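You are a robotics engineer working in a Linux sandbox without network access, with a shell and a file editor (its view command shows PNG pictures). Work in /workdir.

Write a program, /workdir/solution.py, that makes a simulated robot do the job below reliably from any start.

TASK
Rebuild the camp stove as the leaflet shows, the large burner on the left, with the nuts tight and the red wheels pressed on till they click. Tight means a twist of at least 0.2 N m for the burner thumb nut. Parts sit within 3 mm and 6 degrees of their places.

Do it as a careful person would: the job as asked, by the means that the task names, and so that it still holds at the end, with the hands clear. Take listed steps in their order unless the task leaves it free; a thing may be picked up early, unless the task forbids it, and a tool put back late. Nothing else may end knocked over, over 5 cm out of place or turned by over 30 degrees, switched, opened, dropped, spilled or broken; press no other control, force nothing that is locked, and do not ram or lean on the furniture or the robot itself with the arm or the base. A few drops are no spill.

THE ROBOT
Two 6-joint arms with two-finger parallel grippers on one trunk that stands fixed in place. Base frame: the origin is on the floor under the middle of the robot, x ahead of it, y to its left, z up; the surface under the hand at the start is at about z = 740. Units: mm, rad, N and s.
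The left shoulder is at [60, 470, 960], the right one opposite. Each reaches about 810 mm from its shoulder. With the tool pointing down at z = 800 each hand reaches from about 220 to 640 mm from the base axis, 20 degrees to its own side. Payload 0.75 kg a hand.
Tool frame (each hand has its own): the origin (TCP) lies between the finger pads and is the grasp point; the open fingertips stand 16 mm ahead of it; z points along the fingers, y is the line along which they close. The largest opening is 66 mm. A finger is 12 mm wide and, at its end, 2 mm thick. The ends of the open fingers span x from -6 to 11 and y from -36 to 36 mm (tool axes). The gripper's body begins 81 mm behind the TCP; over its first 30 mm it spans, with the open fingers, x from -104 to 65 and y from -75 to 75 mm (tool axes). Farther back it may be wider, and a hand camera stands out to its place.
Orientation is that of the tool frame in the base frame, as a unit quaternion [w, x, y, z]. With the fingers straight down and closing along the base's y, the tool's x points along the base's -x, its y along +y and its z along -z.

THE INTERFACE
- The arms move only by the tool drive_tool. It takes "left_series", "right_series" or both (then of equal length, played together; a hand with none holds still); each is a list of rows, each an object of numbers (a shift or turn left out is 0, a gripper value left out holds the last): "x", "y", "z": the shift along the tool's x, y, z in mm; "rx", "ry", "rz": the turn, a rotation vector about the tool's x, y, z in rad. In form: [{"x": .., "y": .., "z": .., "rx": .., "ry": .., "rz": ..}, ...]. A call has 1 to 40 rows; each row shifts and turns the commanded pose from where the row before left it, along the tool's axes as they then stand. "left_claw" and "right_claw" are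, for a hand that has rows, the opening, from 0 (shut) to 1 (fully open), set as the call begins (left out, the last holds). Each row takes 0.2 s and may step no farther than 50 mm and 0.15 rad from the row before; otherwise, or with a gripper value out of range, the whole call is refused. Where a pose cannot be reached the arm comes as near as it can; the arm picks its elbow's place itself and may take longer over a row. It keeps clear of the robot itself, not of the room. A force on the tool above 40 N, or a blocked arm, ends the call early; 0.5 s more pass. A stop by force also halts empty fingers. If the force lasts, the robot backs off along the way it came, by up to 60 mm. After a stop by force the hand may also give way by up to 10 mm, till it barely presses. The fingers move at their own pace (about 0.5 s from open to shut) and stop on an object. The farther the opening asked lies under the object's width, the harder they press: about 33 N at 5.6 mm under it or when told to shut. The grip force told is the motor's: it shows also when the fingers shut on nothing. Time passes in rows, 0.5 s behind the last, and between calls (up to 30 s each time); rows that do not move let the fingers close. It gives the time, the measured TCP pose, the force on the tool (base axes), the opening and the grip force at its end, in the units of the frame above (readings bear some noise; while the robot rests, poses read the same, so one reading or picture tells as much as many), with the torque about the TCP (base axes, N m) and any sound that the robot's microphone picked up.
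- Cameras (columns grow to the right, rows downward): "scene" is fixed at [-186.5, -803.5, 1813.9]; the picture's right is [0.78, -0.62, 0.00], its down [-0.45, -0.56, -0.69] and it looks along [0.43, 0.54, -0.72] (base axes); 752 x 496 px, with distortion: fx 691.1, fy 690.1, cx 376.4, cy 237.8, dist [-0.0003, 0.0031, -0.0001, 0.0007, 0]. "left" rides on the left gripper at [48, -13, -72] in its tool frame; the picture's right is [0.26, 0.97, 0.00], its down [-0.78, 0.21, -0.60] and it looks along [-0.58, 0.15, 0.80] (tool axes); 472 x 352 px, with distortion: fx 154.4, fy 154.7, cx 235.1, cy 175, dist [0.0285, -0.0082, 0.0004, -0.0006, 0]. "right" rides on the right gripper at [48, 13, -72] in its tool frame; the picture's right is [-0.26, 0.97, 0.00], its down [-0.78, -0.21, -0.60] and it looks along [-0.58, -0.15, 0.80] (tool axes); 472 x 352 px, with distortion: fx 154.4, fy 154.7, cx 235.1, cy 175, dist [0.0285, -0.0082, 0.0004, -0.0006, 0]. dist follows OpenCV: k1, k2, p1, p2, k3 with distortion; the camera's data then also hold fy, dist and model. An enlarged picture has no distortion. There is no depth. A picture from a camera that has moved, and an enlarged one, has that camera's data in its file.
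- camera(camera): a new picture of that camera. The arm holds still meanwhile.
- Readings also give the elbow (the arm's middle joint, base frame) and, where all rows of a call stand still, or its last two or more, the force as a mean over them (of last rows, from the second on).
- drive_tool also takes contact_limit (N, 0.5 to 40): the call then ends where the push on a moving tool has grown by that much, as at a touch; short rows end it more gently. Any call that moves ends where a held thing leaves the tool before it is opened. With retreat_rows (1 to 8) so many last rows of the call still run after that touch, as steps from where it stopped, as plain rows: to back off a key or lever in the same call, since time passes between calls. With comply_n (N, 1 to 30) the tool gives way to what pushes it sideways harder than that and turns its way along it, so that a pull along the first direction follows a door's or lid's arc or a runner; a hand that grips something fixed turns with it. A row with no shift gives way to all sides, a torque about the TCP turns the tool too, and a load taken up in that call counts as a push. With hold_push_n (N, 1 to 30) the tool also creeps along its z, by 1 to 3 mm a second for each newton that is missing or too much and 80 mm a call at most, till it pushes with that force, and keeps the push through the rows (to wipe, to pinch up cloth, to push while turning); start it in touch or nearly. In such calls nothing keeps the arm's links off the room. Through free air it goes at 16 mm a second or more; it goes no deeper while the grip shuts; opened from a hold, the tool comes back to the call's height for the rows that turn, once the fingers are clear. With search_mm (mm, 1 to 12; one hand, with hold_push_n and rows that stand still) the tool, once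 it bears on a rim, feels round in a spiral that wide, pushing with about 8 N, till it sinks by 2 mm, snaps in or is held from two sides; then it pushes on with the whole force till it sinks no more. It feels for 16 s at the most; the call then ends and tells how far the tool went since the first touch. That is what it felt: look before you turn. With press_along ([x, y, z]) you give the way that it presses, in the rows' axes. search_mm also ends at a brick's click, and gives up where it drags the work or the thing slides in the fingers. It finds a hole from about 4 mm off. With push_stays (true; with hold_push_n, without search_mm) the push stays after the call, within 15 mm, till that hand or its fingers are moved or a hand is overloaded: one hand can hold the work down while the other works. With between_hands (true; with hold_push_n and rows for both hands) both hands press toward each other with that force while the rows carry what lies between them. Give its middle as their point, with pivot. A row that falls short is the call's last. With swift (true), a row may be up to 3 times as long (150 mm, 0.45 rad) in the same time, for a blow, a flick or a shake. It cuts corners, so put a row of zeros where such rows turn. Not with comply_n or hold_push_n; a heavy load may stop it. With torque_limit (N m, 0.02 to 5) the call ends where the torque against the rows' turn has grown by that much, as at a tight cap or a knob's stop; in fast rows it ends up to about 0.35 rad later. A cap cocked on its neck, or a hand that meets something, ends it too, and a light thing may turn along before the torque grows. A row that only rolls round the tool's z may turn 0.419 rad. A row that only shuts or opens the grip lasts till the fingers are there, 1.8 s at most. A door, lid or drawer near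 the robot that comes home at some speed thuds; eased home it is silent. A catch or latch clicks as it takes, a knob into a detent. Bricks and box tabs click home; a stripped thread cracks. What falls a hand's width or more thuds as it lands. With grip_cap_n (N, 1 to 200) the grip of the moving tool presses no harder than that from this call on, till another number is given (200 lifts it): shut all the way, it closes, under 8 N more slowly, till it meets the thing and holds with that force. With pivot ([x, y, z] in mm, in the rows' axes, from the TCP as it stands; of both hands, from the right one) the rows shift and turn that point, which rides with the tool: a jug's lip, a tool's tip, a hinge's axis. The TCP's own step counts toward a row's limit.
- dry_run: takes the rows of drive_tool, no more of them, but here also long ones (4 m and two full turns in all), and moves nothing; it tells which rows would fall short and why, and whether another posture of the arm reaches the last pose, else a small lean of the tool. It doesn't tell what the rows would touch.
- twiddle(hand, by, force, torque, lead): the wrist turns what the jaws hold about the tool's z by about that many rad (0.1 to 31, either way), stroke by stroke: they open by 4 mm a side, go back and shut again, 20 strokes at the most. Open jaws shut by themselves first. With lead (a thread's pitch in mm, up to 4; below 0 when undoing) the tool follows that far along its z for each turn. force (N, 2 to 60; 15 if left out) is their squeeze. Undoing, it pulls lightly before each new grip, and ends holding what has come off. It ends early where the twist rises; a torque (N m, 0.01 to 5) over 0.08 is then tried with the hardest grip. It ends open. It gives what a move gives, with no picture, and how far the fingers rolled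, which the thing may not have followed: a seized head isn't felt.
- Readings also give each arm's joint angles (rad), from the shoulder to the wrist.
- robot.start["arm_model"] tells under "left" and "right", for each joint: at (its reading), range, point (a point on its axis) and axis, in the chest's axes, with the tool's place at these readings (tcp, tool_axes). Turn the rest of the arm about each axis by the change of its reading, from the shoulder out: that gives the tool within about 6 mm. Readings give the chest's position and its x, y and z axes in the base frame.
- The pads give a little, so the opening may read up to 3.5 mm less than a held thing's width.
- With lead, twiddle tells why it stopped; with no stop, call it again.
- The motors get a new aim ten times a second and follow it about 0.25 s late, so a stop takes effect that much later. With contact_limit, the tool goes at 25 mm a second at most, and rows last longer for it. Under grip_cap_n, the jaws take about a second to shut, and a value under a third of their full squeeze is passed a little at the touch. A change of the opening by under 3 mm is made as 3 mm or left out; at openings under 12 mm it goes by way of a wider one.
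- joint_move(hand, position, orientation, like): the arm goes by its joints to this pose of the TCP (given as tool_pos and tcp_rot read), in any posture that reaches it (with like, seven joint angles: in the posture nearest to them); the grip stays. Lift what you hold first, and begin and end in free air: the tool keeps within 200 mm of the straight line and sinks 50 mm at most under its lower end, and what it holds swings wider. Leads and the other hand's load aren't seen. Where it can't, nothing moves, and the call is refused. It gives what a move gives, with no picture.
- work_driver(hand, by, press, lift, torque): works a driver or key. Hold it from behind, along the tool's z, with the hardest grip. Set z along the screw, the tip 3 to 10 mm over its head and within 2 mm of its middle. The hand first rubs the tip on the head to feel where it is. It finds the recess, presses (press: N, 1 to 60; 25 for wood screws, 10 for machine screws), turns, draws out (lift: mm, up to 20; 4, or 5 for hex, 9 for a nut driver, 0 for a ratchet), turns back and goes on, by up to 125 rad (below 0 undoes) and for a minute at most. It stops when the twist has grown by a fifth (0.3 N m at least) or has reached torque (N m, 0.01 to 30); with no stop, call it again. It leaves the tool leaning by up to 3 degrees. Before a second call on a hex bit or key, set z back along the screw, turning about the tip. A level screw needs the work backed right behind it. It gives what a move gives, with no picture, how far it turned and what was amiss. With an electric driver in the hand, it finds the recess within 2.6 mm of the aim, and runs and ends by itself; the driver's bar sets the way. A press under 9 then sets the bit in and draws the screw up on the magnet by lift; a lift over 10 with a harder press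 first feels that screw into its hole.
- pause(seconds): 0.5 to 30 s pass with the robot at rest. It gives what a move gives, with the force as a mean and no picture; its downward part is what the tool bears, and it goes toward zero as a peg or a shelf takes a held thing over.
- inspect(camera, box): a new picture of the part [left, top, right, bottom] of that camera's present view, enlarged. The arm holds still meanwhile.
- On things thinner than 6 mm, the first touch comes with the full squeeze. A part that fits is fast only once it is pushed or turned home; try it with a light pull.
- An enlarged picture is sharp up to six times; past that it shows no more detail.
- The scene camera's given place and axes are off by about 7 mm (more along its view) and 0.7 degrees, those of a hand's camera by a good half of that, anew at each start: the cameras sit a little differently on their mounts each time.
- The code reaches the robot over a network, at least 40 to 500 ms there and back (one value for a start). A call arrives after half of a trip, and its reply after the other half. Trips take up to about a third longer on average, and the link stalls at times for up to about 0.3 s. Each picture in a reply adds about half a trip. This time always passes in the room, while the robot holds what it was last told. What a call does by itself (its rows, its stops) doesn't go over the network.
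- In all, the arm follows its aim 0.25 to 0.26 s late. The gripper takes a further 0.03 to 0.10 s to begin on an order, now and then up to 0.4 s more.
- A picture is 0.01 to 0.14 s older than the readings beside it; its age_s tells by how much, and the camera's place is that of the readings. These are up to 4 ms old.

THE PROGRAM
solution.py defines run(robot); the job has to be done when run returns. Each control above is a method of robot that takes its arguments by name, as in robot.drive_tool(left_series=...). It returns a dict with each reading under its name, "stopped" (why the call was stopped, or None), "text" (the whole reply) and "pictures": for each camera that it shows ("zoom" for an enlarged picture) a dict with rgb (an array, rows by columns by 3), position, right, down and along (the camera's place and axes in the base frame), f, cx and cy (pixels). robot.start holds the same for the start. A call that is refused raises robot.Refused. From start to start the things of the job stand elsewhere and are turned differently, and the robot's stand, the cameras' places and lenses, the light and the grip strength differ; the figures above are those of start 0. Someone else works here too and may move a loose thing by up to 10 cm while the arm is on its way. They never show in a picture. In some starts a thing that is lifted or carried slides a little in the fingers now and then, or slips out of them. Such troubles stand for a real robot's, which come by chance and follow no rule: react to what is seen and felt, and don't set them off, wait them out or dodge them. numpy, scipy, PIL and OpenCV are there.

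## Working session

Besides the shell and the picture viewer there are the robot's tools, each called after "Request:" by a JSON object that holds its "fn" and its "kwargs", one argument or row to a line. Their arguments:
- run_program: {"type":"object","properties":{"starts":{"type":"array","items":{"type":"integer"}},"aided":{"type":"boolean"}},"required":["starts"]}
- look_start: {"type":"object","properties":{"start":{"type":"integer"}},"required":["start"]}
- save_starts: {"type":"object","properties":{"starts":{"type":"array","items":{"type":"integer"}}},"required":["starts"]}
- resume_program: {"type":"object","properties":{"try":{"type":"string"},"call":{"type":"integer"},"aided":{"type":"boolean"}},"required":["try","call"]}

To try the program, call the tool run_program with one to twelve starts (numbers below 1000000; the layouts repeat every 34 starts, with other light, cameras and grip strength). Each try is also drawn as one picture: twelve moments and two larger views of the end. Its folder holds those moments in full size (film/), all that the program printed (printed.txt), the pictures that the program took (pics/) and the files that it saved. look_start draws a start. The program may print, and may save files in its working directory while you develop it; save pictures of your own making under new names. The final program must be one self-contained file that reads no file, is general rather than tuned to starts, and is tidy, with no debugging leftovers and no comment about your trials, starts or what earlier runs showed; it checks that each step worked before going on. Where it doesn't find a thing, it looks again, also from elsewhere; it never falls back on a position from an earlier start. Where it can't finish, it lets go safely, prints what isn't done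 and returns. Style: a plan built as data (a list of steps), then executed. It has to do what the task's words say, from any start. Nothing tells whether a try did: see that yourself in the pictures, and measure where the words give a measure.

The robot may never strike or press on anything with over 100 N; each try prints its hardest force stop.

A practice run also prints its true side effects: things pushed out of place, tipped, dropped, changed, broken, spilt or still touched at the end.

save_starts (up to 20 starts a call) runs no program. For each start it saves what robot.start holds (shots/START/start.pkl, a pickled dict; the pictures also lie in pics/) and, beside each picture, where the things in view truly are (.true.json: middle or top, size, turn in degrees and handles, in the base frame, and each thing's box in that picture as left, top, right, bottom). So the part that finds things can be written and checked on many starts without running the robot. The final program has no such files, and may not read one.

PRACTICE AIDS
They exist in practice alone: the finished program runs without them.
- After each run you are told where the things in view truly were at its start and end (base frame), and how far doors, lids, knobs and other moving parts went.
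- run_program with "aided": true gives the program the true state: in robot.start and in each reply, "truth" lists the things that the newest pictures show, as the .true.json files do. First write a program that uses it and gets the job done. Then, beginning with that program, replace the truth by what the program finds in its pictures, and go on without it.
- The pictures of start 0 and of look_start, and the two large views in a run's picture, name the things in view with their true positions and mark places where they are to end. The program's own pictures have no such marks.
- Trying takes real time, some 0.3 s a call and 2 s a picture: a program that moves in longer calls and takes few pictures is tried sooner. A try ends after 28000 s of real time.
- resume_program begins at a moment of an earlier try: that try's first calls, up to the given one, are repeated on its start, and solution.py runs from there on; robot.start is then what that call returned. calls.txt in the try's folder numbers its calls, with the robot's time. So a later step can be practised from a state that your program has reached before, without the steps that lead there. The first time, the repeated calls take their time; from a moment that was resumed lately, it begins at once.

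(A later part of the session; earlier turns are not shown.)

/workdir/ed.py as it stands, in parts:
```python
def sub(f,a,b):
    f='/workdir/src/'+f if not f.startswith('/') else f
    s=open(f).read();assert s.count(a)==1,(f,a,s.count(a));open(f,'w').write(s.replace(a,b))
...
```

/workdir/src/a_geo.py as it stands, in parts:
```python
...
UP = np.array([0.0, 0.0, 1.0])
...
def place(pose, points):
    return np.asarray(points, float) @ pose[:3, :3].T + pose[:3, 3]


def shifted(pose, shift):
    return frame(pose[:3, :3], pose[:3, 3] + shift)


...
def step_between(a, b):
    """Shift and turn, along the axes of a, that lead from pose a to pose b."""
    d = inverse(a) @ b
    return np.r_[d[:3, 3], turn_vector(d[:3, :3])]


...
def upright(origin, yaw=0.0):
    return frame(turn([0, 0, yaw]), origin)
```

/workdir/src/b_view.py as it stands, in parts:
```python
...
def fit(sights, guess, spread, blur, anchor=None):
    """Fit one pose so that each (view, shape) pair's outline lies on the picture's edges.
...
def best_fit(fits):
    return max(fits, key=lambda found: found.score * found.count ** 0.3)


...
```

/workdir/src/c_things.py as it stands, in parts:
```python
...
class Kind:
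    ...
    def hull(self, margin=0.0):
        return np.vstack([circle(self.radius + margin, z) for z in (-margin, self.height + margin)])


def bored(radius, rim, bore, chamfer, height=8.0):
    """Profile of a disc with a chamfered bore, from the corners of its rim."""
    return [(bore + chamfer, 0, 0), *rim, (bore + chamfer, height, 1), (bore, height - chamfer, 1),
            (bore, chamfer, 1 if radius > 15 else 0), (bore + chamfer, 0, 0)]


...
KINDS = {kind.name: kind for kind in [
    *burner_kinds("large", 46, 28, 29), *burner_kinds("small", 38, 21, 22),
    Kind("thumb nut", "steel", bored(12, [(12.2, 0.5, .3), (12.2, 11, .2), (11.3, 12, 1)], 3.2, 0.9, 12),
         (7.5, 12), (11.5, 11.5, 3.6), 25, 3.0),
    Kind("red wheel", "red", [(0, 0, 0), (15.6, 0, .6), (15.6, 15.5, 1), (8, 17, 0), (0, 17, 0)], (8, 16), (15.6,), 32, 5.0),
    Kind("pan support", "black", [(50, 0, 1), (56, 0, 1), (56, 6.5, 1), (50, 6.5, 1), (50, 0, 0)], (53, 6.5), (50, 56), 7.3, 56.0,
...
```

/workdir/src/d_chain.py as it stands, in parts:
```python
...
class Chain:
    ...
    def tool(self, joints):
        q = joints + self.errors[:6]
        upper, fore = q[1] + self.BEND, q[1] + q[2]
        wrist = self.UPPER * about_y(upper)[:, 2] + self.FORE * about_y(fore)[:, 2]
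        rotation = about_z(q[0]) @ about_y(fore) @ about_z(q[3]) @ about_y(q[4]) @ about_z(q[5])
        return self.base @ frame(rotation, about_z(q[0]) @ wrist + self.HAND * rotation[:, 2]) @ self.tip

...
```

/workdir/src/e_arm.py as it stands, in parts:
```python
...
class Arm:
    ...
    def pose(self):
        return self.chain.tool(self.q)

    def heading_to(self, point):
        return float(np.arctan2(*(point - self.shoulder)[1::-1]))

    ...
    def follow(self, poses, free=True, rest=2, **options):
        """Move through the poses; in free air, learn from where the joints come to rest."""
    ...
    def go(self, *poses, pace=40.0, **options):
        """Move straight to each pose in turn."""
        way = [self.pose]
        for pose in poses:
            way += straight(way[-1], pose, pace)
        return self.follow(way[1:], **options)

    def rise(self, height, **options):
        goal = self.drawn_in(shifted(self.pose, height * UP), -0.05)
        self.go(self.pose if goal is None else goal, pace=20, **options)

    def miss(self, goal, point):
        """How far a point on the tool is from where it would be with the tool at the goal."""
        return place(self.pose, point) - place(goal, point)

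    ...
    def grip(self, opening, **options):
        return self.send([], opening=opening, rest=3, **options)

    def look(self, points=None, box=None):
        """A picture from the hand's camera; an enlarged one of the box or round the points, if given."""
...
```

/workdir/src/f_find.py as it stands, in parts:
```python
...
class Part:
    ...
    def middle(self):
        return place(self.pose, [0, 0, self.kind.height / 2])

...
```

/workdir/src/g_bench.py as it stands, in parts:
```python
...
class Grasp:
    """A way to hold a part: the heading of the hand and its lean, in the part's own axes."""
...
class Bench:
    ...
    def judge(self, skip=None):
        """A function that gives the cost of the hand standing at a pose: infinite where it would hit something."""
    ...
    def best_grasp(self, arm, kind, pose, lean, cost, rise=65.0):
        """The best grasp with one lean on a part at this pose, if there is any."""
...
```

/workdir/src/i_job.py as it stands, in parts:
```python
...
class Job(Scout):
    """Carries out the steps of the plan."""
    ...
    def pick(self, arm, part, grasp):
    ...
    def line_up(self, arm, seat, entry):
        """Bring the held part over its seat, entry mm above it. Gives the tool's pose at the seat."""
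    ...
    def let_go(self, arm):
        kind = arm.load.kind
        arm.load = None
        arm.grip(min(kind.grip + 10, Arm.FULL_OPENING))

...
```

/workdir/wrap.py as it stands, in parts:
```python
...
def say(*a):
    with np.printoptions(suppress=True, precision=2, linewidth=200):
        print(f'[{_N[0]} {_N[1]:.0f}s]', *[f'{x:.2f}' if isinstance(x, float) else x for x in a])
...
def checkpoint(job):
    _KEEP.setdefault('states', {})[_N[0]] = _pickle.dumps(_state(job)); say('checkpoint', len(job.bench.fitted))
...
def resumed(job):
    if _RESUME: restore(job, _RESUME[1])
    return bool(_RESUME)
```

```bash
cd /workdir; cat src/f_find.py src/g_bench.py
```

```text
# ---------------------------------------------------------------- finding parts

class Part:
    """A part that has been seen somewhere."""

    def __init__(self, kind, pose, score=1.0):
        self.kind, self.pose, self.score = kind, pose, score

    @property
    def middle(self):
        return place(self.pose, [0, 0, self.kind.height / 2])

    def overlaps(self, other):
        return length((self.middle - other.middle)[:2]) < 0.8 * (self.kind.radius + other.kind.radius)


class Grid:
    """A grid on a level plane, onto which pictures are laid."""

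    def __init__(self, low, high, height, pitch):
        self.low, self.pitch = np.array(low, float), pitch
        x, y = np.mgrid[low[0]:high[0]:pitch, low[1]:high[1]:pitch]
        self.points = np.stack([x, y, height + 0 * x], -1)

    def lay(self, view, image):
        """The picture as seen from above, and where it is valid."""
        uv = view.project(self.points).astype(np.float32)
        down = unit(view.pose[:3, 3] - self.points)[..., 2]
        soft = 0.4 * self.pitch * view.scale(self.points[view.shows(uv)].mean(0)) if view.shows(uv).any() else 1
        flat = cv2.remap(cv2.GaussianBlur(image, (0, 0), soft), uv[..., 0], uv[..., 1], cv2.INTER_LINEAR)
        return flat, view.shows(uv) & (down > 0.45)

    def cells(self, points):
        index = np.rint((np.asarray(points)[..., :2] - self.low) / self.pitch).astype(int)
        return tuple(np.moveaxis(np.clip(index, 0, np.subtract(self.points.shape[:2], 1)), -1, 0))


def ring_kernel(radius, width):
    """Weights that answer to edges running round a circle, as in edge_field."""
    half = int(radius + 2.5 * width) + 1
    rows, columns = np.mgrid[-half:half + 1, -half:half + 1]
    ring = np.exp(-0.5 * ((np.hypot(rows, columns) - radius) / width) ** 2)
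    return (ring / ring.sum() * np.exp(2j * np.arctan2(rows, columns))).astype(np.complex64)


def round_spots(view, kinds, grid, count):
    """For each kind, the places where the view shows circles of its size and a face of its colour."""
    tones, valid = grid.lay(view, view.tones)
    if valid.sum() < 300:
        return []
    rows, columns = (slice(index.min(), index.max() + 1) for index in np.nonzero(valid))
    tones, valid, points = tones[rows, columns], valid[rows, columns], grid.points[rows, columns]
    field = edge_field(tones, 0.7 * view.grain) * cv2.erode(valid.astype(np.uint8), np.ones((3, 3)))
    spots = []
    for kind in kinds:
        answer = 0
        for radius, weight in kind.circles:
            kernel = ring_kernel(radius / grid.pitch, (0.5 + 0.03 * radius) / grid.pitch + 0.3)
            answer = answer + weight * sum(cv2.filter2D(part(field).astype(np.float32), -1, part(kernel),
                                                        borderType=cv2.BORDER_CONSTANT) for part in (np.real, np.imag))
        colour = (looks(kind.colour, np.maximum(tones ** 2 - 4, 0), view.paint) * valid).astype(np.float32)
        answer = answer * (0.15 + cv2.filter2D(colour, -1, np.abs(ring_kernel(kind.face[0] / grid.pitch, 1.0))))
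        peaks = (answer == cv2.dilate(answer, np.ones((9, 9)))) & (answer > 0.04)
        order = np.argsort(-answer[peaks])[:count]
        for score, point in zip(answer[peaks][order], points[peaks][order]):
            ray = (point - view.pose[:3, 3]) / (point[2] - view.pose[2, 3])
            top = point + ray * (kind.face[1] - 8)
            spots.append(Part(kind, upright(top - kind.face[1] * UP), score))
    return spots


def share_shown(view, part):
    return view.shows(view.project(place(part.pose, part.kind.hull()))).mean()


def examine(views, guess, spread, enough=0.55):
    """Fit a part near a guess. Its score tells how well outline and colour agree with the pictures."""
    kind = guess.kind
    merit = lambda view: (share_shown(view, guess) ** 3 * view.scale(guess.middle)
                          * unit(view.pose[:3, 3] - guess.middle)[2])
    views = [view for view in sorted(views, key=merit, reverse=True)[:3] if share_shown(view, guess) > 0.5]
    if not views:
        return Part(kind, guess.pose, 0.0)
    sights = [(view, kind.shape) for view in views]
    blur = min(1 + 0.06 * kind.radius, 3.0)
    spreads = [spread, spread, 5, .2, .2, .2]
    middle = frame(None, [0, 0, kind.height / 2])
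    yaws = np.arange(8) * np.pi / 16 if kind.extras else [0.0]
    found = best_fit([fit(sights, guess.pose @ upright((0, 0, 0), yaw), spreads, blur) for yaw in yaws])
    if found.score < enough:
        start = frame(about_z(yaw_of(found.pose)), guess.pose[:3, 3]) @ middle
        tipped = [start @ frame(turn(axis)) @ inverse(middle) for axis in circle(min(0.5, 7 / kind.radius), 0, 5)]
        found = best_fit([found] + [fit(sights, pose, spreads, blur) for pose in tipped])
    faces = [(view, view.colours(place(found.pose, circle(*kind.face)))) for view in views]
    colour = [looks(kind.colour, face, view.paint).mean() for view, face in faces if len(face)]
    return Part(kind, found.pose, found.score * min(1.0, 0.2 + 1.2 * np.mean(colour)) if colour else 0.0)


def find_parts(views, wanted, grid, others=()):
    """Find up to the wanted number of parts of each kind, away from the other parts."""
    spots = sorted((spot for view in views for spot in round_spots(view, list(wanted), grid, 4)),
                   key=lambda spot: -spot.score)
    tried, found = [], []
    for spot in spots:
        same = [other for other in tried if other.kind is spot.kind]
        sure = [part for part in found if part.score > 0.5]
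        if (len(same) < wanted[spot.kind] + 4 and all(length(spot.middle - other.middle) > 9 for other in same)
                and sum(part.kind is spot.kind for part in sure) < wanted[spot.kind]
                and not any(spot.overlaps(part) for part in others)
                and not any(spot.overlaps(part) and part.kind is spot.kind for part in sure)):
            tried.append(spot)
            found.append(examine(views, spot, 5))
    chosen = []
    for part in sorted(found, key=lambda part: -part.score * part.kind.radius ** 0.15):
        if (part.score > 0.25 and sum(other.kind is part.kind for other in chosen) < wanted[part.kind]
                and not any(part.overlaps(other) for other in [*chosen, *others])):
            chosen.append(part)
    return chosen


# ---------------------------------------------------------------- the workbench and how to grasp things on it

@functools.lru_cache(None)
def hand_points(side, opening):
    """Points on the skin of the fingers, the hand and its camera, in the tool's frame."""
    sections = np.array([(15.3, -0.5, 9.3, 0, 2), (-20, -13, 20, 3, 18), (-44, -23, 27, 5, 31), (-80, -27, 26, 7, 42)])
    points = []
    for z in (15.3, 10, 3, -5, -14, -24, -34, -44, -56, -68, -80):
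        x0, x1, y0, y1 = (np.interp(-z, -sections[:, 0], sections[:, k]) for k in range(1, 5))
        points += [(x, sign * (opening / 2 + y), z) for sign in (-1, 1)
                   for x in np.linspace(x0, x1, 3 if z > 0 else 5) for y in np.linspace(y0, y1, 2 if z > -10 else 3)]
    boxes = [((-34, 34), (-75, 75), (-81, -111)), ((-104, -34), (-30, 30), (-81, -130)),
             ((-40, 40), (-40, 40), (-150, -230))]
    for xs, ys, zs in boxes:
        points += [(x, y, z) for x in np.linspace(*xs, 5) for y in np.linspace(*ys, 9 if ys[1] > 50 else 4) for z in zs]
    camera = [(x, y, z) for x in (-8, 0, 8) for y in (-8, 8) for z in (0, -16)]
    return np.vstack([points, place(Arm.CAMERAS[side], camera)])


class Grasp:
    """A way to hold a part: the heading of the hand and its lean, in the part's own axes."""

    def __init__(self, kind, heading, lean):
        self.kind, self.heading, self.lean, self.cost = kind, heading, lean, 0.0
        self.opening = min(kind.grip + 14, Arm.FULL_OPENING)
        along = 4.4 + 2.2 * min(lean / 0.5, 1)
        self.pinch = np.array([along, 0, 15.3])
        self.point = about_z(heading) @ [-38.0 if kind.extras else 0.0, 0, kind.grip_height]
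        self.point[2] += (9.3 - along) * np.sin(lean)

    def tool(self, pose):
        """The tool's pose when it holds a part that has this pose."""
        rotation = aim(self.heading, self.lean)
        return pose @ frame(rotation, self.point - rotation @ self.pinch)


def unspun(pose):
    """The pose of a round part, with no turn about its own axis."""
    return frame(shortest_turn(UP, pose[:3, 2]), pose[:3, 3])


class Bench:
    """What is known of the table: stove, leaflet, loose parts, fitted parts and where the boards lie."""

    LEANS = (0.0, 0.15, 0.3, 0.42, 0.5, 0.56, 0.62, 0.7, 0.8, 0.9)
    MARGINS = (1.0, 4.0, 8.0, 14.0)

    def __init__(self):
        self.stove = self.leaflet = None
        self.loose, self.fitted, self.table_points = [], [], []
        self.grid = Grid((100, -760), (1000, 760), TABLE + 4, 2.0)
        self.wood, self.seen = (np.zeros(self.grid.points.shape[:2], np.float32) for _ in range(2))

    def stove_shape(self):
        return Shape(STOVE_BODIES, [body for part in self.fitted for body in part.kind.bodies(part.pose)])

    def mounted(self):
        return [Part(part.kind, self.stove @ part.pose) for part in self.fitted]

    def screen(self, view, parts=()):
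        """A copy of the view in which the stove, the leaflet and the given parts are blanked out."""
        view = view.without(self.mounted() + list(parts))
        view.cover(place(self.stove, STOVE_HULL))
        if self.leaflet is not None:
            view.cover(place(self.leaflet, LEAFLET_CORNERS))
        return view

    def note_ground(self, view):
        """Note where the view shows a wooden board and where the bare table."""
        view = self.screen(view, self.loose)
        colours, valid = self.grid.lay(view, view.rgb.astype(np.float32))
        weight = valid * (300 / np.linalg.norm(self.grid.points - view.pose[:3, 3], axis=2)) ** 4
        self.wood += weight * looks("wood", colours, view.paint)
        self.seen += weight

    def ground(self):
        wood = cv2.blur(self.wood, (3, 3)) > 0.5 * cv2.blur(self.seen, (3, 3))
        return np.where(wood, BOARD, TABLE).astype(np.float32)

    def painted(self, solids):
        """A map of how high these convex solids stand."""
        tops = np.zeros_like(self.wood)
        for solid in sorted(solids, key=lambda solid: solid[:, 2].max()):
            corners = np.rint(16 * (solid[:, 1::-1] - self.grid.low[::-1]) / self.grid.pitch).astype(np.int32)
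            cv2.fillConvexPoly(tops, cv2.convexHull(corners), float(solid[:, 2].max()), shift=4)
        return tops

    def heights(self, skip=None):
        """A map of how high things stand, apart from the ground and from the part to skip."""
        solids = []
        if self.stove is not None:
            solids += [place(self.stove, STOVE_RIM), place(self.stove, GAS_INLET)]
            solids += [place(self.stove, circle(radius, top) + [x, y, 0]) for x in BURNER_X.values()
                       for radius, top, y in ((49, 5.4, 0), (9, POST_TOP, 0), (3, STUD_TOP, 0), (9, 4, SPINDLE_Y),
                                              (3, SPINDLE_TOP, SPINDLE_Y))]
        if self.leaflet is not None:
            solids += [place(self.leaflet, [(x, y, 1.732 * (front + 3)) for x in (front, 300) for y in (-212, 212)])
                       for front in range(0, 150, 3)]
        for part in self.mounted() + [part for part in self.loose if part is not skip]:
            solids += [place(part.pose, solid) for solid in part.kind.solids]
        return self.painted(solids)

    def widened(self, tops, margin):
        size = 2 * int(margin / self.grid.pitch) + 1
        return cv2.dilate(tops, cv2.getStructuringElement(cv2.MORPH_ELLIPSE, (size, size)))

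    def route(self, arm, goal):
        """Poses that take the hand, and what it holds, over everything on the table to the goal."""
        points = hand_points(arm.side, Arm.FULL_OPENING)
        if arm.load:
            points = np.vstack([points, place(arm.load.pose, arm.load.kind.hull()), arm.load.middle])
        tops = np.maximum(self.widened(self.heights(), 20), BOARD + 66) + 12
        start, end = arm.q, arm.chain.joints(goal)
        count = int(np.ceil(max(length((end - start) * [14, 12, 9, 7, 7, 7]), 1)))
        way = [arm.chain.tool(q) for q in np.linspace(start, end, count + 1)]
        for _ in range(2):
            skins = [place(pose, points) for pose in way]
            lifts = np.array([max((tops[self.grid.cells(skin)] - skin[:, 2]).max(), 0) for skin in skins])
            apart = np.abs(np.arange(count + 1)[:, None] - np.arange(count + 1))
            lifts = np.maximum((lifts - 25 * np.maximum(apart - 1, 0)).max(1), 0)
            way = [arm.drawn_in(shifted(pose, lift * UP), -0.03) for pose, lift in zip(way, lifts)]
            if any(pose is None for pose in way):
                raise Trouble(f"no way for the {arm.side} arm")
        return straight(arm.pose, way[0], 25) + way[1:] + straight(way[-1], goal, 20)

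    def judge(self, skip=None):
        """A function that gives the cost of the hand standing at a pose: infinite where it would hit something."""
        tops = self.heights(skip)
        maps, ground = [self.widened(tops, margin) for margin in self.MARGINS], self.widened(self.ground(), 3)

        def cost(tool, points):
            tips = points[:, 2] > 15
            slack = np.where(points[:, 2] < -60, 1.0, 0.5)
            points = place(tool, points)
            cells = self.grid.cells(points)
            hits = [(points[:, 2] < top[cells] + slack * margin).any() for top, margin in zip(maps, self.MARGINS)]
            sunk = max((ground[cells] - points[:, 2])[tips].max() - 1.5, 0)
            return np.inf if hits[0] else np.dot(hits[1:], [6, 1.5, 0.4]) + 0.3 * sunk ** 2

        return cost

    @staticmethod
    def strain(arm, tool, rise):
        """The cost of a pose for the arm's joints: infinite where it cannot stand there and rise from there."""
        q = np.array([arm.chain.joints(shifted(tool, height * UP)) for height in (-2, rise)])
        room = np.minimum(q - Chain.LOW, Chain.HIGH - q).min(0)
        if room.min() < 0:
            return np.inf
        return 4 * (np.maximum(1 - room / [.2, .15, .35, .6, .3, .5], 0) ** 2).sum() + 0.15 * q[0, 5] ** 2

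    def best_grasp(self, arm, kind, pose, lean, cost, rise=65.0):
        """The best grasp with one lean on a part at this pose, if there is any."""
        best = None
        for heading in np.arange(0, 2 * np.pi, np.pi / 2 if kind.extras else np.pi / 30):
            grasp = Grasp(kind, heading, lean)
            tool = grasp.tool(pose)
            grasp.cost = self.strain(arm, tool, rise) + 20 * tool[2, 1] ** 2 + lean ** 2
            if grasp.cost < (best.cost if best else np.inf):
                grasp.cost += cost(tool, hand_points(arm.side, grasp.opening))
            if grasp.cost < (best.cost if best else np.inf):
                best = grasp
        return best

    def grasps(self, arms, kind, pose, cost):
        """The best grasp for each arm and lean that has one."""
        found = {(arm, lean): self.best_grasp(arm, kind, pose, lean, cost) for arm in arms for lean in self.LEANS
                 if length((pose[:3, 3] - arm.shoulder)[:2]) < 680 + 215 * np.sin(lean)}
        return {key: grasp for key, grasp in found.items() if grasp}

    def resting_places(self, part):
        """Poses on level, free spots of the table or the stove where a part can be set down for a while."""
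        radius, tops = part.kind.radius + 7, self.heights(part)
        surface = np.maximum(self.ground(), tops)
        level = self.widened(surface, radius) + self.widened(-surface, radius) < 1
        known = self.painted([np.vstack([*self.table_points, place(self.stove, STOVE_RIM)])]) > 0
        free = level & known & ((tops == 0) & (self.seen > 0) | (np.abs(tops - STOVE_TOP) < 1))
        return [upright([*self.grid.points[row, column, :2], surface[row, column]])
                for row, column in 5 * np.argwhere(free[::5, ::5])]

    def transfer(self, arms, parts, seat):
        """How to bring one of the parts to the seat, or a stage nearer to it: (part, arm, grasp, goal, lean)."""
        options = []
        for part in parts:
            cost = self.judge(part)
            picks, puts = (self.grasps(arms, part.kind, pose, cost) for pose in (part.pose, seat))
            direct = [(picks[key].cost + puts[key].cost, part, key[0], picks[key], seat) for key in picks if key in puts]
            options += direct
            if picks and puts and min([option[0] for option in options], default=np.inf) > 12:
                options += self.relays(part, picks, puts, cost)
        if not options:
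            raise Trouble(f"no hand can bring the {parts[0].kind.name} to its place")
        say('   transfer cost', min(option[0] for option in options))  #dev
        return min(options, key=lambda option: option[0])[1:]

    def relays(self, part, picks, puts, cost):
        """Ways to set a part down where it can be taken anew, by the same hand or the other."""
        picks, puts = (dict(sorted(found.items(), key=lambda item: item[1].cost)[:4]) for found in (picks, puts))
        shoulders = [next(iter(found))[0].shoulder for found in (picks, puts)]
        strained = lambda pose: sum((length((pose[:3, 3] - shoulder)[:2]) - 500) ** 2 for shoulder in shoulders)
        options, tried = [], []
        for spot in sorted(self.resting_places(part), key=strained):
            if len(tried) < 25 and all(length(spot[:3, 3] - other) > 25 for other in tried):
                tried.append(spot[:3, 3])
                for yaw in np.arange(6) * np.pi / 12 if part.kind.extras else [0.0]:
                    rest, legs = upright(spot[:3, 3], yaw), []
                    for found in (picks, puts):
                        there = {key: self.best_grasp(key[0], part.kind, rest, key[1], cost) for key in found}
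                        legs.append([(found[key].cost + grasp.cost, key) for key, grasp in there.items() if grasp])
                    if all(legs):
                        (first, key), (second, _) = (min(leg, key=lambda entry: entry[0]) for leg in legs)
                        options.append((first + second + 5, part, key[0], picks[key], rest))
        return options
```

```bash
cd /workdir; cat src/h_scout.py src/i_job.py src/z_run.py
```

```text
# ---------------------------------------------------------------- getting to know the table

class Scout:
    """Moves the arms through free air, and finds the stove, the leaflet and the parts."""

    # Looks at the stove: aim along the stove, distance, turn of the hand, lean of the hand, opening.
    STOVE_LOOKS = [(0, 300, 0, .2, 66), (0, 270, .9, .1, 46), (0, 270, -.9, .1, 23), (-80, 230, 0, .6, 35),
                   (80, 230, .5, .55, 56), (0, 380, -.5, .5, 0), (0, 220, 0, 0, 0)]
    # Looks at the table: the left camera's place and the hand's lean; the right arm mirrors them.
    SURVEYS = [[(330, 140, 1160, 0), (430, 140, 1120, .32), (430, 440, 1130, .32), (330, 440, 1160, 0)],
               [(250, 250, 1080, -.1), (400, 30, 1040, .1), (520, 150, 1060, .35), (560, 440, 1060, .35),
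                (400, 580, 1060, .1), (250, 520, 1080, -.1)]]
    SURVEY_BOXES = [[45, 2, 245, 151], [227, 2, 427, 151]]
    FINGER_BOX = [140, 100, 330, 242]

    def __init__(self, robot):
        self.robot, self.bench = robot, Bench()
        self.arms = [Arm(robot, side) for side in ("left", "right")]

    @staticmethod
    def home(arm):
        return frame(aim(0, 0), [300, np.sign(arm.shoulder[1]) * 480, 1020])

    def park(self, arm):
        if length(step_between(arm.pose, self.home(arm))[:3]) > 40:
            arm.follow(self.bench.route(arm, self.home(arm)), rest=0)

    def travel(self, arm, goal, **options):
        """Take one hand to the goal, with the other out of the way."""
        for other in self.arms:
            if other is not arm:
                self.park(other)
        arm.follow(self.bench.route(arm, goal), **options)

    def vantage(self, arm, point, distance, turned=0.0, lean=0.1):
        """A pose from which the hand's camera sees a point, clear of the fingers."""
        rotation = aim(arm.heading_to(point) + turned, lean)
        pose = frame(rotation, point - rotation @ (arm.mount[:3, 3] + distance * unit([-0.25, 0, 0.97])))
        return arm.drawn_in(shifted(pose, max(900 - pose[2, 3], 0) * UP), 0.08)

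    def survey_pose(self, arm, x, y, z, lean):
        side = np.sign(arm.shoulder[1])
        rotation = aim(-0.26 * side, lean)
        return arm.drawn_in(frame(rotation, [x, side * y, z] - rotation @ [48, 0, -72]), 0.03)

    def overviews(self):
        """Views of the whole table: from the fixed camera first, then from the hands."""
        yield View(self.robot.camera(camera="scene")["pictures"]["scene"]), 0.015
        for arm in self.arms:
            for look in self.SURVEYS[0][:2]:
                self.travel(arm, self.survey_pose(arm, *look), opening=0)
                yield arm.look(), 0.06

    def find_stove(self):
        """Find the stove and the leaflet. The stove, set level at its known height, anchors all that follows."""
        for arm in self.arms:
            arm.jump(self.home(arm))
        shape, best = Shape(STOVE_BODIES), Fit(None)
        places = np.mgrid[330:700:12, -290:291:12].reshape(2, -1).T
        groups = [[upright([x, y, STOVE_TOP], yaw) for x, y in places] for yaw in np.arange(48) * np.pi / 24]
        for view, sway in self.overviews():
            found = best_fit([fit([(view, shape)], guess, [10, 10, 10, sway, sway, .1], 7)
                              for guess in likeliest(view, shape, groups, 8, 8)])
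            say('stove', found.score, found.count, found.pose[:3, 3], yaw_of(found.pose))  #dev
            if found.score > best.score:
                best, best_view = found, view
            if best.score > 0.45:
                break
        if best.score < 0.34:
            raise Trouble("the stove is not to be seen")
        eye, middle = best_view.pose[:3, 3], best.pose[:3, 3]
        self.bench.stove = upright(eye + (middle - eye) * (STOVE_TOP - eye[2]) / (middle[2] - eye[2]), yaw_of(best.pose))
        best_view.pose = self.bench.stove @ inverse(best.pose) @ best_view.pose
        self.find_leaflet(best_view)

    def find_leaflet(self, view):
        places = np.mgrid[550:900:12, -350:351:12].reshape(2, -1).T
        groups = [[upright([x, y, TABLE], yaw) for x, y in places] for yaw in np.arange(-8, 9) * 0.05]
        found = best_fit([fit([(view, LEAFLET_SHAPE)], guess, [15, 15, 5, .02, .02, .1], 8)
                          for guess in likeliest(view, LEAFLET_SHAPE, groups, 8, 4)])
        say('leaflet', found.score, found.count, found.pose[:3, 3], yaw_of(found.pose))  #dev
        if found.score > 0.6 and found.count > 50:
            self.bench.leaflet = upright([*found.pose[:2, 3], TABLE], yaw_of(found.pose))

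    def sight_stove(self, arm, view, sway):
        """Improve an arm's calibration by a view of the stove, which may be off by sway (rad)."""
        stove, shape = self.bench.stove, self.bench.stove_shape()
        if len(trace(view, outline_in(view, shape, stove), stove)[0]) < 250:
            return
        steps = np.arange(-sway, sway + 0.01, 0.025)
        guesses = [view.pose @ frame(turn([a, b, c])) @ inverse(view.pose) @ stove
                   for a in steps for b in steps for c in steps[::2]]
        found = best_fit([fit([(view, shape)], guess, [15, 15, 15, .08, .08, .08], 7)
                          for guess in likeliest(view, shape, [guesses], 7, 5 if sway > 0.05 else 2)])
        if found.score > 0.45:
            arm.add_sighting(view, found, stove)
            misfits = arm.calibrate()
            say('  sighting', arm.side, found.score, found.count, step_between(stove, found.pose)[:3], misfits)  #dev
            arm.paints += list(view.colours(place(found.pose, STOVE_PAINT)))
        else: say('  no sighting', found.score, found.count)  #dev

    def calibrate(self, arm):
        """Learn where the fingers and the camera truly are from views of the fingers and of the stove."""
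        for attempt in range(3):
            stove_views, finger_views = [], []
            for along, distance, turned, lean, opening in self.STOVE_LOOKS:
                pose = self.vantage(arm, place(self.bench.stove, [along, 0, 0]), distance, turned + 0.2 * attempt, lean)
                if pose is None:
                    continue
                self.travel(arm, pose, opening=opening)
                stove_views.append(arm.look(place(self.bench.stove, 1.15 * STOVE_RIM)))
                if opening:
                    finger_views.append(arm.look(box=self.FINGER_BOX))
            fingers_found = arm.find_fingers(finger_views)
            for view in stove_views:
                self.sight_stove(arm, arm.mask(view), [0.15, 0.1, 0.1, 0.05][min(len(arm.sightings), 3)])
            if fingers_found and len(arm.sightings) >= 4:
                return
        raise Trouble(f"the {arm.side} camera could not be calibrated")

    def wanted(self):
        """How many loose parts of each kind there should be."""
        counts = {kind: kind.count - sum(part.kind is kind for part in self.bench.fitted) for kind in KINDS.values()}
        return {kind: count for kind, count in counts.items() if count}

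    def survey(self):
        """Look the whole table over for the loose parts; look again from elsewhere if some are missing."""
        bench, views = self.bench, []
        for looks in self.SURVEYS:
            for arm in sorted(self.arms, key=lambda arm: abs(arm.pose[1, 3])):
                taken = []
                for look in looks:
                    self.travel(arm, self.survey_pose(arm, *look), opening=0)
                    taken += [arm.look(box=box) for box in self.SURVEY_BOXES]
                for view in taken:
                    self.sight_stove(arm, arm.mask(view), 0.025)
                    if bench.leaflet is None:
                        self.find_leaflet(view)
                views += [arm.mask(view) for view in taken]
            bench.loose = find_parts([bench.screen(view) for view in views], self.wanted(),
                                     Grid((180, -700), (860, 700), TABLE + 12, 1.5))
            for part in bench.loose: say('  part', part.kind.name, part.middle, np.degrees(angle_between(UP, part.pose[:3, 2])), part.score)  #dev
            if sum(part.score > 0.33 for part in bench.loose) >= sum(self.wanted().values()):
                break
        bench.table_points += [part.middle for part in bench.loose]
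        for view in views:
            bench.note_ground(view)


# ---------------------------------------------------------------- picking and placing

class Job(Scout):
    """Carries out the steps of the plan."""

    HOVER = 55.0

    def levelled(self, part):
        """The part's pose, laid flat where it can only be lying flat."""
        tilt = angle_between(UP, part.pose[:3, 2])
        if tilt < 0.02 + 1.6 / part.kind.radius and not part.kind.extras or tilt < 0.025:
            return upright(part.middle - part.kind.height / 2 * UP, yaw_of(part.pose) if part.kind.extras else 0.0)
        return part.pose if part.kind.extras else unspun(part.pose)

    def look_closely(self, arm, part):
        """Correct the pose of a loose part from where the hand now is."""
        others = [other for other in self.bench.loose if other is not part]
        view = arm.look(place(part.pose, part.kind.hull(12)))
        found = examine([view.without([other for other in others if not other.kind.extras])], part, 6)
        say('  close look', part.kind.name, found.score, found.middle, found.middle - part.middle, np.degrees(angle_between(UP, found.pose[:3, 2])))  #dev
        if found.score < 0.4:
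            raise Trouble(f"the {part.kind.name} is not where it was")
        part.pose = self.levelled(found)

    def pick(self, arm, part, grasp):
        kind = part.kind
        self.travel(arm, shifted(grasp.tool(part.pose), self.HOVER * UP), opening=grasp.opening)
        for _ in range(3):
            self.look_closely(arm, part)
            grasp = self.bench.best_grasp(arm, kind, part.pose, grasp.lean, self.bench.judge(part))
            if grasp is None:
                raise Trouble(f"the {kind.name} needs another grasp")
            goal = grasp.tool(part.pose)
            away = step_between(arm.pose, shifted(goal, self.HOVER * UP))
            if length(away[:3]) < 15 and length(away[3:]) < 0.35:
                break
            self.travel(arm, shifted(goal, self.HOVER * UP))
        arm.go(shifted(goal, 42 * UP), shifted(goal, 30 * UP), pace=15, rest=0)
        arm.settle(goal, grasp.pinch, 20, 14, 1.5)
        arm.go(goal, pace=5, free=False)
        say('  down', arm.miss(goal, grasp.pinch), arm.force)  #dev
        if arm.miss(goal, grasp.pinch)[2] > 1.2:
            arm.go(goal, pace=5)
            say('  down', arm.miss(goal, grasp.pinch), arm.force)  #dev
        if arm.miss(goal, grasp.pinch)[2] > 4:
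            raise Trouble(f"the fingers did not get down to the {kind.name}")
        arm.grip(0)
        say('  gripped', arm.opening, kind.grip, arm.miss(goal, grasp.pinch))  #dev
        if not self.holds(arm, kind):
            raise Trouble(f"the fingers missed the {kind.name}")
        held = inverse(arm.pose) @ part.pose @ upright((0, 0, 0), grasp.heading)
        held[1, 3] = 0.0
        arm.load, arm.grasp = Part(kind, held), grasp
        self.bench.loose.remove(part)
        arm.go(shifted(arm.pose, 12 * UP), pace=6, rest=0)
        arm.rise(45, rest=0)

    @staticmethod
    def holds(arm, kind):
        return kind.grip - 5.5 < arm.opening < kind.grip + 2.5

    def look_in_hand(self, arm, view):
        """Correct the pose of the part in the fingers."""
        load = arm.load
        spread = [4, 0.8, 3, .03, .15, .03]
        fits = [fit([(view, load.kind.shape)], view.tool @ shifted(load.pose, [x, 0, 0]), spread, 2.5) for x in (0, -5, 5)]
        found = best_fit(fits)
        say('  in hand', found.score, found.count, step_between(view.tool @ load.pose, found.pose) * [1, 1, 1, 57, 57, 57], arm.opening)  #dev
        if found.score < 0.3 or not self.holds(arm, load.kind):
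            raise Trouble(f"the {load.kind.name} has slipped")
        load.pose = inverse(view.tool) @ found.pose

    def local_stove(self, view):
        """Where the stove lies as seen from close by."""
        found = fit([(view, self.bench.stove_shape())], self.bench.stove, [2.5, 2.5, 1.5, .006, .006, .008], 3)
        say('  local stove', found.score, found.count, step_between(self.bench.stove, found.pose) * [1, 1, 1, 57, 57, 57])  #dev
        if found.score < 0.35:
            raise Trouble("the stove is not where it was")
        return found.pose

    def tool_for(self, arm, grasp, goal):
        """The tool's pose that brings the held part to the goal, as near to the grasp's as can be."""
        rotation, held = grasp.tool(goal)[:3, :3], arm.load.pose
        if arm.load.kind.extras:
            return goal @ upright((0, 0, 0), grasp.heading) @ inverse(held)
        rotation = shortest_turn(rotation @ held[:3, 2], goal[:3, 2]) @ rotation
        return frame(rotation, goal[:3, 3] - rotation @ held[:3, 3])

    def line_up(self, arm, seat, entry):
        """Bring the held part over its seat, entry mm above it. Gives the tool's pose at the seat."""
        bench, kind = self.bench, arm.load.kind
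        grasp = bench.best_grasp(arm, kind, bench.stove @ seat, arm.grasp.lean, bench.judge())
        if grasp is None:
            raise Trouble(f"no room to fit the {kind.name}")
        self.travel(arm, shifted(self.tool_for(arm, grasp, bench.stove @ seat), (entry + 16) * UP))
        held = place(arm.pose @ arm.load.pose, kind.hull(10))
        self.look_in_hand(arm, arm.look(held))
        view = arm.look(np.vstack([held, place(bench.stove @ seat, circle(62, -seat[2, 3]))]))
        stove = self.local_stove(view.without([Part(kind, view.tool @ arm.load.pose)]))
        goal = self.tool_for(arm, grasp, stove @ seat)
        arm.settle(goal, arm.load.pose[:3, 3], entry + 9, entry + 3)
        return goal

    def let_go(self, arm):
        kind = arm.load.kind
        arm.load = None
        arm.grip(min(kind.grip + 10, Arm.FULL_OPENING))

    def check_seated(self, arm, kind, seat):
        """See that a part lies on its seat."""
        goal = self.bench.stove @ seat
        view = arm.look(place(goal, kind.hull(25)))
        found = fit([(view, kind.shape)], goal, [3, 3, 3, .08, .08, .08], 2.5)
        self.bench.fitted.append(Part(kind, seat))
        say('  seated', found.score, found.count, step_between(self.local_stove(view) @ seat, found.pose) * [1, 1, 1, 57, 57, 57])  #dev

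    def fetch(self, kind, seat):
        """Get a part of this kind into a hand that can take it to the seat. Gives the arm."""
        goal = self.bench.stove @ seat
        parts = [part for part in self.bench.loose if part.kind is kind]
        part, arm, grasp, rest = self.bench.transfer(self.arms, parts, goal)
        say('fetch', kind.name, arm.side, grasp.lean, grasp.heading, part.middle)  #dev
        self.pick(arm, part, grasp)
        return arm

    def stack(self, kind, seat, entry):
        """Slide a part down over what stands entry mm above its seat."""
        arm = self.fetch(kind, seat)
        goal = self.line_up(arm, seat, entry)
        point = arm.load.pose[:3, 3]
        arm.go(shifted(goal, -0.5 * UP), pace=5, free=False)
        say('  lowered', arm.miss(goal, point), arm.force, arm.opening)  #dev
        self.let_go(arm)
        arm.go(shifted(arm.pose, 10 * UP), pace=5, rest=0)
        arm.rise(self.HOVER - 10)
        self.check_seated(arm, kind, seat)


def run(robot):
    job = Job(robot)
    job.find_stove()
    for arm in job.arms:
        job.calibrate(arm)
    job.survey()
    checkpoint(job)
    for name, height, entry in [("dish", 5.4, 57.5), ("ribbed ring", 17.4, 57.5), ("plain ring", 25.4, 57.5), ("ribbed ring", 33.4, 57.5), ("plate", 41.4, 57.5)]:
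        for size, x in BURNER_X.items():
            job.stack(KINDS[f"{size} {name}"], upright([x, 0, height]), entry - height)
            checkpoint(job)
```

```bash
cd /workdir; cat build.py wrap.py ed.py dev.py zs.py tplan.py ex/e4.py
```

```text
import sys,glob,re,pickle
# build.py [dev|final|main.py] [RUN CALL]
mode=sys.argv[1] if len(sys.argv)>1 else 'dev'
src=''.join(open(f).read() for f in sorted(glob.glob('/workdir/src/[a-y]_*.py')))
if mode=='final':
    src+=open('/workdir/src/z_run.py').read()
    src=''.join(l for l in src.splitlines(True) if not l.rstrip().endswith('#dev'))
else:
    src+=open('/workdir/src/z_run.py' if mode=='dev' else mode).read()+open('/workdir/wrap.py').read()
    if len(sys.argv)>2:
        C,K=pickle.load(open(glob.glob(f'/workdir/runs/{sys.argv[2]}*')[0]+'/log.pkl','rb'))
        st={k:v for k,v in C[0][2].items() if k!='truth'}
        src+=f'_RESUME = ({pickle.dumps(st)!r}, {K["states"][int(sys.argv[3])]!r})\n'
compile(src,'solution.py','exec')
open('/workdir/solution.py','w').write(src)
print(len(src.splitlines()),'lines')


# ---- development wrapper
import pickle as _pickle, time as _time, traceback as _traceback
class _Log:
    def __init__(s, robot):
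        s._r = robot; s.Refused = robot.Refused; s.start = robot.start; s.calls = []
        if _RESUME:
            s.start = _pickle.loads(_RESUME[0])
            for p in s.start['pictures'].values(): p['rgb'] = np.zeros((352, 472, 3), np.uint8)
        s.calls.append(('start', {}, s._bare(s.start), 0))
    def _bare(s, r):
        return {k: ({c: {a: b for a, b in p.items() if a != 'rgb'} for c, p in v.items()} if k == 'pictures' else v) for k, v in r.items()}
    def __getattr__(s, name):
        def call(**k):
            try:
                r = getattr(s._r, name)(**k)
            except s.Refused as e:
                s.calls.append((name, k, ('refused', str(e)), _time.process_time())); raise
            s.calls.append((name, k, s._bare(r), _time.process_time())); _N[0] = len(s.calls) - 1; _N[1] = r.get('clock', _N[1])
            return r
        return call
_N = [0, 0]
_KEEP = {}
def say(*a):
    with np.printoptions(suppress=True, precision=2, linewidth=200):
        print(f'[{_N[0]} {_N[1]:.0f}s]', *[f'{x:.2f}' if isinstance(x, float) else x for x in a])
_run = run
def run(robot):
    log = _Log(robot)
    try:
        _run(log)
    except Exception:
        print(_traceback.format_exc())
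    finally:
        if type(robot).__name__ != 'Replay':
            _pickle.dump((log.calls, _KEEP), open('log.pkl', 'wb'))
def _state(job):
    P = lambda ps: [(p.kind.name, p.pose, p.score) for p in ps]
    b = job.bench
    return dict(arms=[dict({k: getattr(a, k) for k in ('mount', 'sightings', 'paints', 'learnt', 'command', 'q')}, errors=a.chain.errors) for a in job.arms],
                stove=b.stove, leaflet=b.leaflet, loose=P(b.loose), fitted=P(b.fitted), tp=b.table_points, wood=np.packbits(b.ground() > 744), seen=np.packbits(b.seen > 0))
def checkpoint(job):
    _KEEP.setdefault('states', {})[_N[0]] = _pickle.dumps(_state(job)); say('checkpoint', len(job.bench.fitted))
def restore(job, s):
    s = _pickle.loads(s); b = job.bench; P = lambda ps: [Part(KINDS[n], p, c) for n, p, c in ps]
    for a, d in zip(job.arms, s['arms']):
        a.chain = Chain(a.shoulder, d.pop('errors')); a.__dict__.update(d)
    b.stove, b.leaflet, b.loose, b.fitted, b.table_points = s['stove'], s['leaflet'], P(s['loose']), P(s['fitted']), s['tp']
    U = lambda x: np.unpackbits(x)[:b.wood.size].reshape(b.wood.shape).astype(np.float32)
    b.wood, b.seen = U(s['wood']), U(s['seen'])
_RESUME = None
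def resumed(job):
    if _RESUME: restore(job, _RESUME[1])
    return bool(_RESUME)
def sub(f,a,b):
    f='/workdir/src/'+f if not f.startswith('/') else f
    s=open(f).read();assert s.count(a)==1,(f,a,s.count(a));open(f,'w').write(s.replace(a,b))
def cut(f,a,b,new):
    f='/workdir/src/'+f if not f.startswith('/') else f
    s=open(f).read();assert s.count(a)==1,(f,a,s.count(a));i=s.index(a);j=s.index(b,i) if b else len(s);open(f,'w').write(s[:i]+new+s[j:])
import glob,pickle,json,time
_KEEP={};_N=[0,0]
def say(*a): pass
for _f in sorted(glob.glob('/workdir/src/[a-y]_*.py')): exec(compile(open(_f).read(),_f,'exec'))
from sheet import sheet,pics
from tr import truth
np.set_printoptions(suppress=True,linewidth=200,precision=2)
def draw(view,shape,pose,k=1,im=None,col=(0,255,0),gam=0.7):
    if im is None:
        im=cv2.resize(((view.rgb/255.)**gam*255).astype(np.uint8),None,fx=k,fy=k,interpolation=cv2.INTER_CUBIC)
        m=cv2.resize(view.free,None,fx=k,fy=k,interpolation=cv2.INTER_NEAREST)==0
        im[m,2]=im[m,2]//2+70
    if shape is not None:
      _,uv,_,_=trace(view,outline_in(view,shape,pose),pose)
      for u,v in (uv+0.5)*k-0.5:
        im[int(round(v)),int(round(u))]=col
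    return im
def stove_truth(s):
    b=[t for t in truth(s%34) if t['name']=='stove body'][0]
    return upright([*b['centre'][:2],787],np.radians(b['yaw']))@frame(None,[0,15,0])
import pickle as _pickle
_w=open('/workdir/wrap.py').read();exec(_w[_w.index('def _state'):_w.index('_RESUME = None')])
class Run:
    """A logged try: pictures by call number, and the job's state at its checkpoints."""
    def __init__(s,name):
        s.d=glob.glob(f'/workdir/runs/{name}*')[0];s.C,s.K=pickle.load(open(s.d+'/log.pkl','rb'))
        F=sorted((f for f in glob.glob(s.d+'/pics/*.png') if not f.split('/')[-1].startswith('000_')),key=lambda f:int(f.split('/')[-1].split('_')[0]))
        N=[n for n,c in enumerate(s.C) if c[0] in('camera','inspect') and isinstance(c[2],dict)]
        s.F=dict(zip(N,F[-len(N):]))
        s.start=dict(s.C[0][2]);s.start['pictures']={c:dict(p,rgb=np.zeros((352,472,3),np.uint8)) for c,p in s.start['pictures'].items()}
    def job(s,call):
        j=Job(s);S=s.K['states'];restore(j,S[max([k for k in S if k<=call] or [min(S)])]);return j
    def picture(s,n): return dict(list(s.C[n][2]['pictures'].values())[0],rgb=cv2.imread(s.F[n])[:,:,::-1].copy())
    def view(s,n,job=None):
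        job=job or s.job(n);side=s.C[n][1]['camera'];a=job.arms[side=='right'];v=View(s.picture(n))
        v.opening=[c[2][side+'_width'] for c in s.C[:n+1] if isinstance(c[2],dict) and side+'_width' in c[2]][-1]
        v.q=a.told.joints(v.told@inverse(a.CAMERAS[side]));v.arm=a;return a.mask(v)
import glob,cv2,numpy as np,sys
from sheet import sheet
d=glob.glob(f'runs/{sys.argv[1]}*')[0]
F=sorted(f for f in glob.glob(d+'/pics/*.png') if not f.split('/')[-1].startswith('000_'));F.sort(key=lambda f:int(f.split('/')[-1].split('_')[0]))
F=eval('F'+sys.argv[2]) if sys.argv[2].startswith('[') else [F[int(i)] for i in sys.argv[2].split(',')]
ims=[cv2.resize(((cv2.imread(f)[:,:,::-1]/255.)**.7*255).astype(np.uint8),(472,352)) for f in F]
sheet(ims,min(3,len(ims)),'/tmp/a.png',[f.split('/')[-1][:-4] for f in F])
from dev import *
import sys
NM={'large burner dish':'large dish','small burner dish':'small dish','large burner plate':'large plate','small burner plate':'small plate','burner thumb nut':'thumb nut','gas control wheel':'red wheel'}
LF=[(713,76),(682,-106),(702,78),(675,-34),(703,-158),(720,56),(760,-33),(734,-62),(740,16),(713,-105),(765,-20),(761,11),(723,-178),(693,-85),(831,-35),(688,-82),(741,-78),(713,-22),(681,77),(758,-91),(780,60),(765,-22),(781,-30),(719,55),(783,-15),(803,93),(732,-159),(770,-116),(718,-81),(734,35),(761,-184),(772,-55),(735,-75),(699,-20)]
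class R: pass
def setup(n):
    r=R();r.start=pickle.load(open(f'shots/{n}/start.pkl','rb'));A=[Arm(r,s) for s in('left','right')];b=Bench();b.stove=stove_truth(n);b.leaflet=upright([LF[n][0]-10,LF[n][1],740]);b.stove[2,3]=787.5;b.seen[:]=1
    for t in truth(n):
        k=KINDS.get(NM.get(t['name'],t['name']))
        if k: b.loose.append(Part(k,upright(np.array(t['centre'])-[0,0,k.height/2],np.radians(t['yaw']) if k.extras else 0)))
    b.table_points=[p.middle for p in b.loose]
    return r,A,b
if __name__=='__main__':
  for n in map(int,sys.argv[1:]) if sys.argv[1:] else range(34):
    r,A,b=setup(n)
    out=[];t0=time.time();C=[0]
    import dev;dev.say=lambda *a:C.__setitem__(0,a[-1])
    for nm,z in [('dish',5.4),('ribbed ring',17.4),('plain ring',25.4),('ribbed ring',33.4),('plate',41.4),('thumb nut',49.4),('pan support',0),('red wheel',4)]:
        for size,x in BURNER_X.items():
            k=KINDS.get(nm) or KINDS[size+' '+nm];loc=upright([x,-90 if 'wheel' in nm else 0,z],np.pi/4 if k.extras else 0);T=b.stove@loc
            P=[p for p in b.loose if p.kind is k]
            if not P: out.append('-')
            else:
              s=''
              try:
                for _ in range(3):
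                    p,a,g,goal=b.transfer(A,P,T);s+=f'{a.side[0]}{g.lean*100:.0f}'+(f'({size[0]} {nm} {C[0]:.0f})' if C[0]>8 else '')
                    if goal is T: break
                    p.pose=goal;s+=f'>{goal[:3,3].round()}>'
                b.loose.remove(p)
              except Trouble:
                c=b.judge(P[0]);s+=f'[{size[0]} {nm} NONE picks {len(b.grasps(A,k,P[0].pose,c))} puts {len(b.grasps(A,k,T,c))}]';b.loose.remove(P[0])
              out.append(s)
            b.fitted.append(Part(k,loc))
    print(n,round(time.time()-t0),' '.join(out))

def brief(r):
    return ' | '.join(l for l in r['text'].split('\n') if not l.startswith(('left','chest','right_elbow','right_joint')))
def run(robot):
    job=Job(robot);resumed(job)
    kind=KINDS['thumb nut'];seat=upright([80,0,49.4])
    arm=job.arms[1];part=min([p for p in job.bench.loose if p.kind is kind],key=lambda p:p.middle[1])
    job.pick(arm,part,job.bench.best_grasp(arm,kind,part.pose,0.0,job.bench.judge(part)))
    goal=job.line_up(arm,seat,8.1);point=arm.load.pose[:3,3]
    checkpoint(job)
    for h in (7,5,3,1,-2):
        t=arm.go(shifted(goal,h*UP),pace=2,free=False,rest=3);say(h,arm.miss(goal,point),arm.force,arm.opening,[l for l in t.split('\n') if 'ound' in l])
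    arm.look(place(goal@arm.load.pose,kind.hull(15)))
    for k in range(6):
        r=robot.twiddle(hand='right',by=12.5,force=15,torque=0.3,lead=1.0);arm.take(r);say(arm.miss(goal,point),brief(r))
        arm.look(place(goal@arm.load.pose,kind.hull(15)))
        if 'no stop' not in r['text'] and k>3: break
```

View /workdir/start0/pics/000_scene.png

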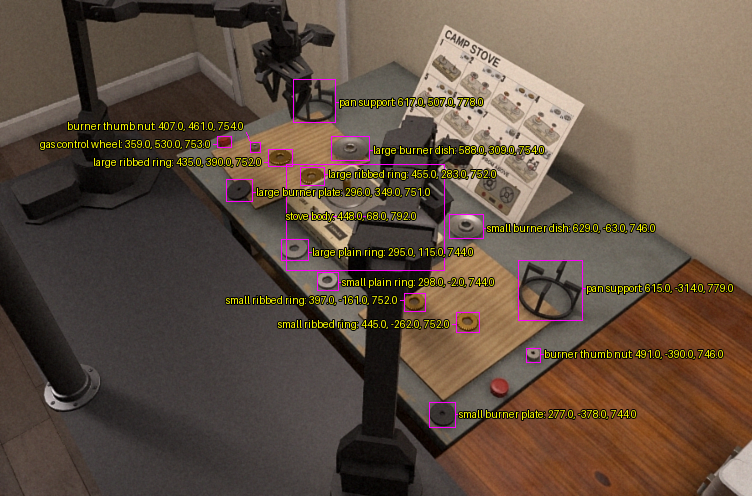

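```bash
cd /workdir; cat > /tmp/p.py <<'EOF'
from ed import *
sub('c_things.py','''bored(12, [(12.2, 0.5, .3), (12.2, 11, .2), (11.3, 12, 1)], 3.2, 0.9, 12),
         (7.5, 12), (11.5, 11.5, 3.6), 25, 3.0),''','''bored(12, [(12.4, 0.5, .3), (12.4, 11, .2), (11.8, 12, 1)], 3.25, 1.0, 12),
         (7.5, 12), (11.8, 11.8, 3.8), 25, 3.0),''')
EOF
python3 /tmp/p.py 2>&1 || (cd /workdir && PYTHONPATH=/workdir python3 /tmp/p.py)
cat > ex/e5.py <<'EOF'

def brief(t):
    return [l for l in t.split('\n') if not l.startswith(('left','chest','right_','clock'))]
def run(robot):
    job=Job(robot);resumed(job)
    kind=KINDS['thumb nut'];seat=upright([80,0,49.4])
    arm=job.arms[1];part=min([p for p in job.bench.loose if p.kind is kind],key=lambda p:p.middle[1])
    job.pick(arm,part,job.bench.best_grasp(arm,kind,part.pose,0.0,job.bench.judge(part)))
    goal=job.line_up(arm,seat,8.1);point=arm.load.pose[:3,3]
    t=arm.go(shifted(goal,3*UP),pace=2,free=False,rest=3);say(arm.miss(goal,point),arm.force,arm.opening,brief(t))
    nut=upright((goal@arm.load.pose)[:3,3])
    job.let_go(arm)
    checkpoint(job)
    h0=arm.heading_to(nut[:3,3])
    way=[Grasp(kind,h,0.0).tool(nut) for h in h0+np.arange(1.5,-1.51,-0.125)]
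    pinch=Grasp(kind,0,0).pinch
    def height():
        view=arm.look(place(nut,kind.hull(22)))
        f=best_fit([fit([(view,kind.shape)],shifted(nut,z*UP),[1,1,3,.03,.03,.03],2) for z in (0,2.5,5)])
        say('   nut',f.score,step_between(nut,f.pose)*[1,1,1,57,57,57])
    arm.grip(42)
    for k in range(14):
        arm.go(*way[::-1][(0 if k else 12):]);a=arm.miss(way[0],pinch)
        if k%2==0: height()
        arm.grip(0,grip_cap_n=20);arm.grip(0);b=arm.miss(way[0],pinch);w=arm.opening;t0=arm.torque@arm.pose[:3,2]
        t=arm.follow(way[1:],free=False)
        say(k,a,b,w,t0,'|',arm.miss(way[-1],pinch),arm.opening,arm.force,arm.torque@arm.pose[:3,2],(arm.command-arm.q)[5]*1000,brief(t))
        arm.grip(42)
    arm.rise(60);height()
EOF
python3 build.py ex/e5.py 012 282
```

```text
1492 lines
```

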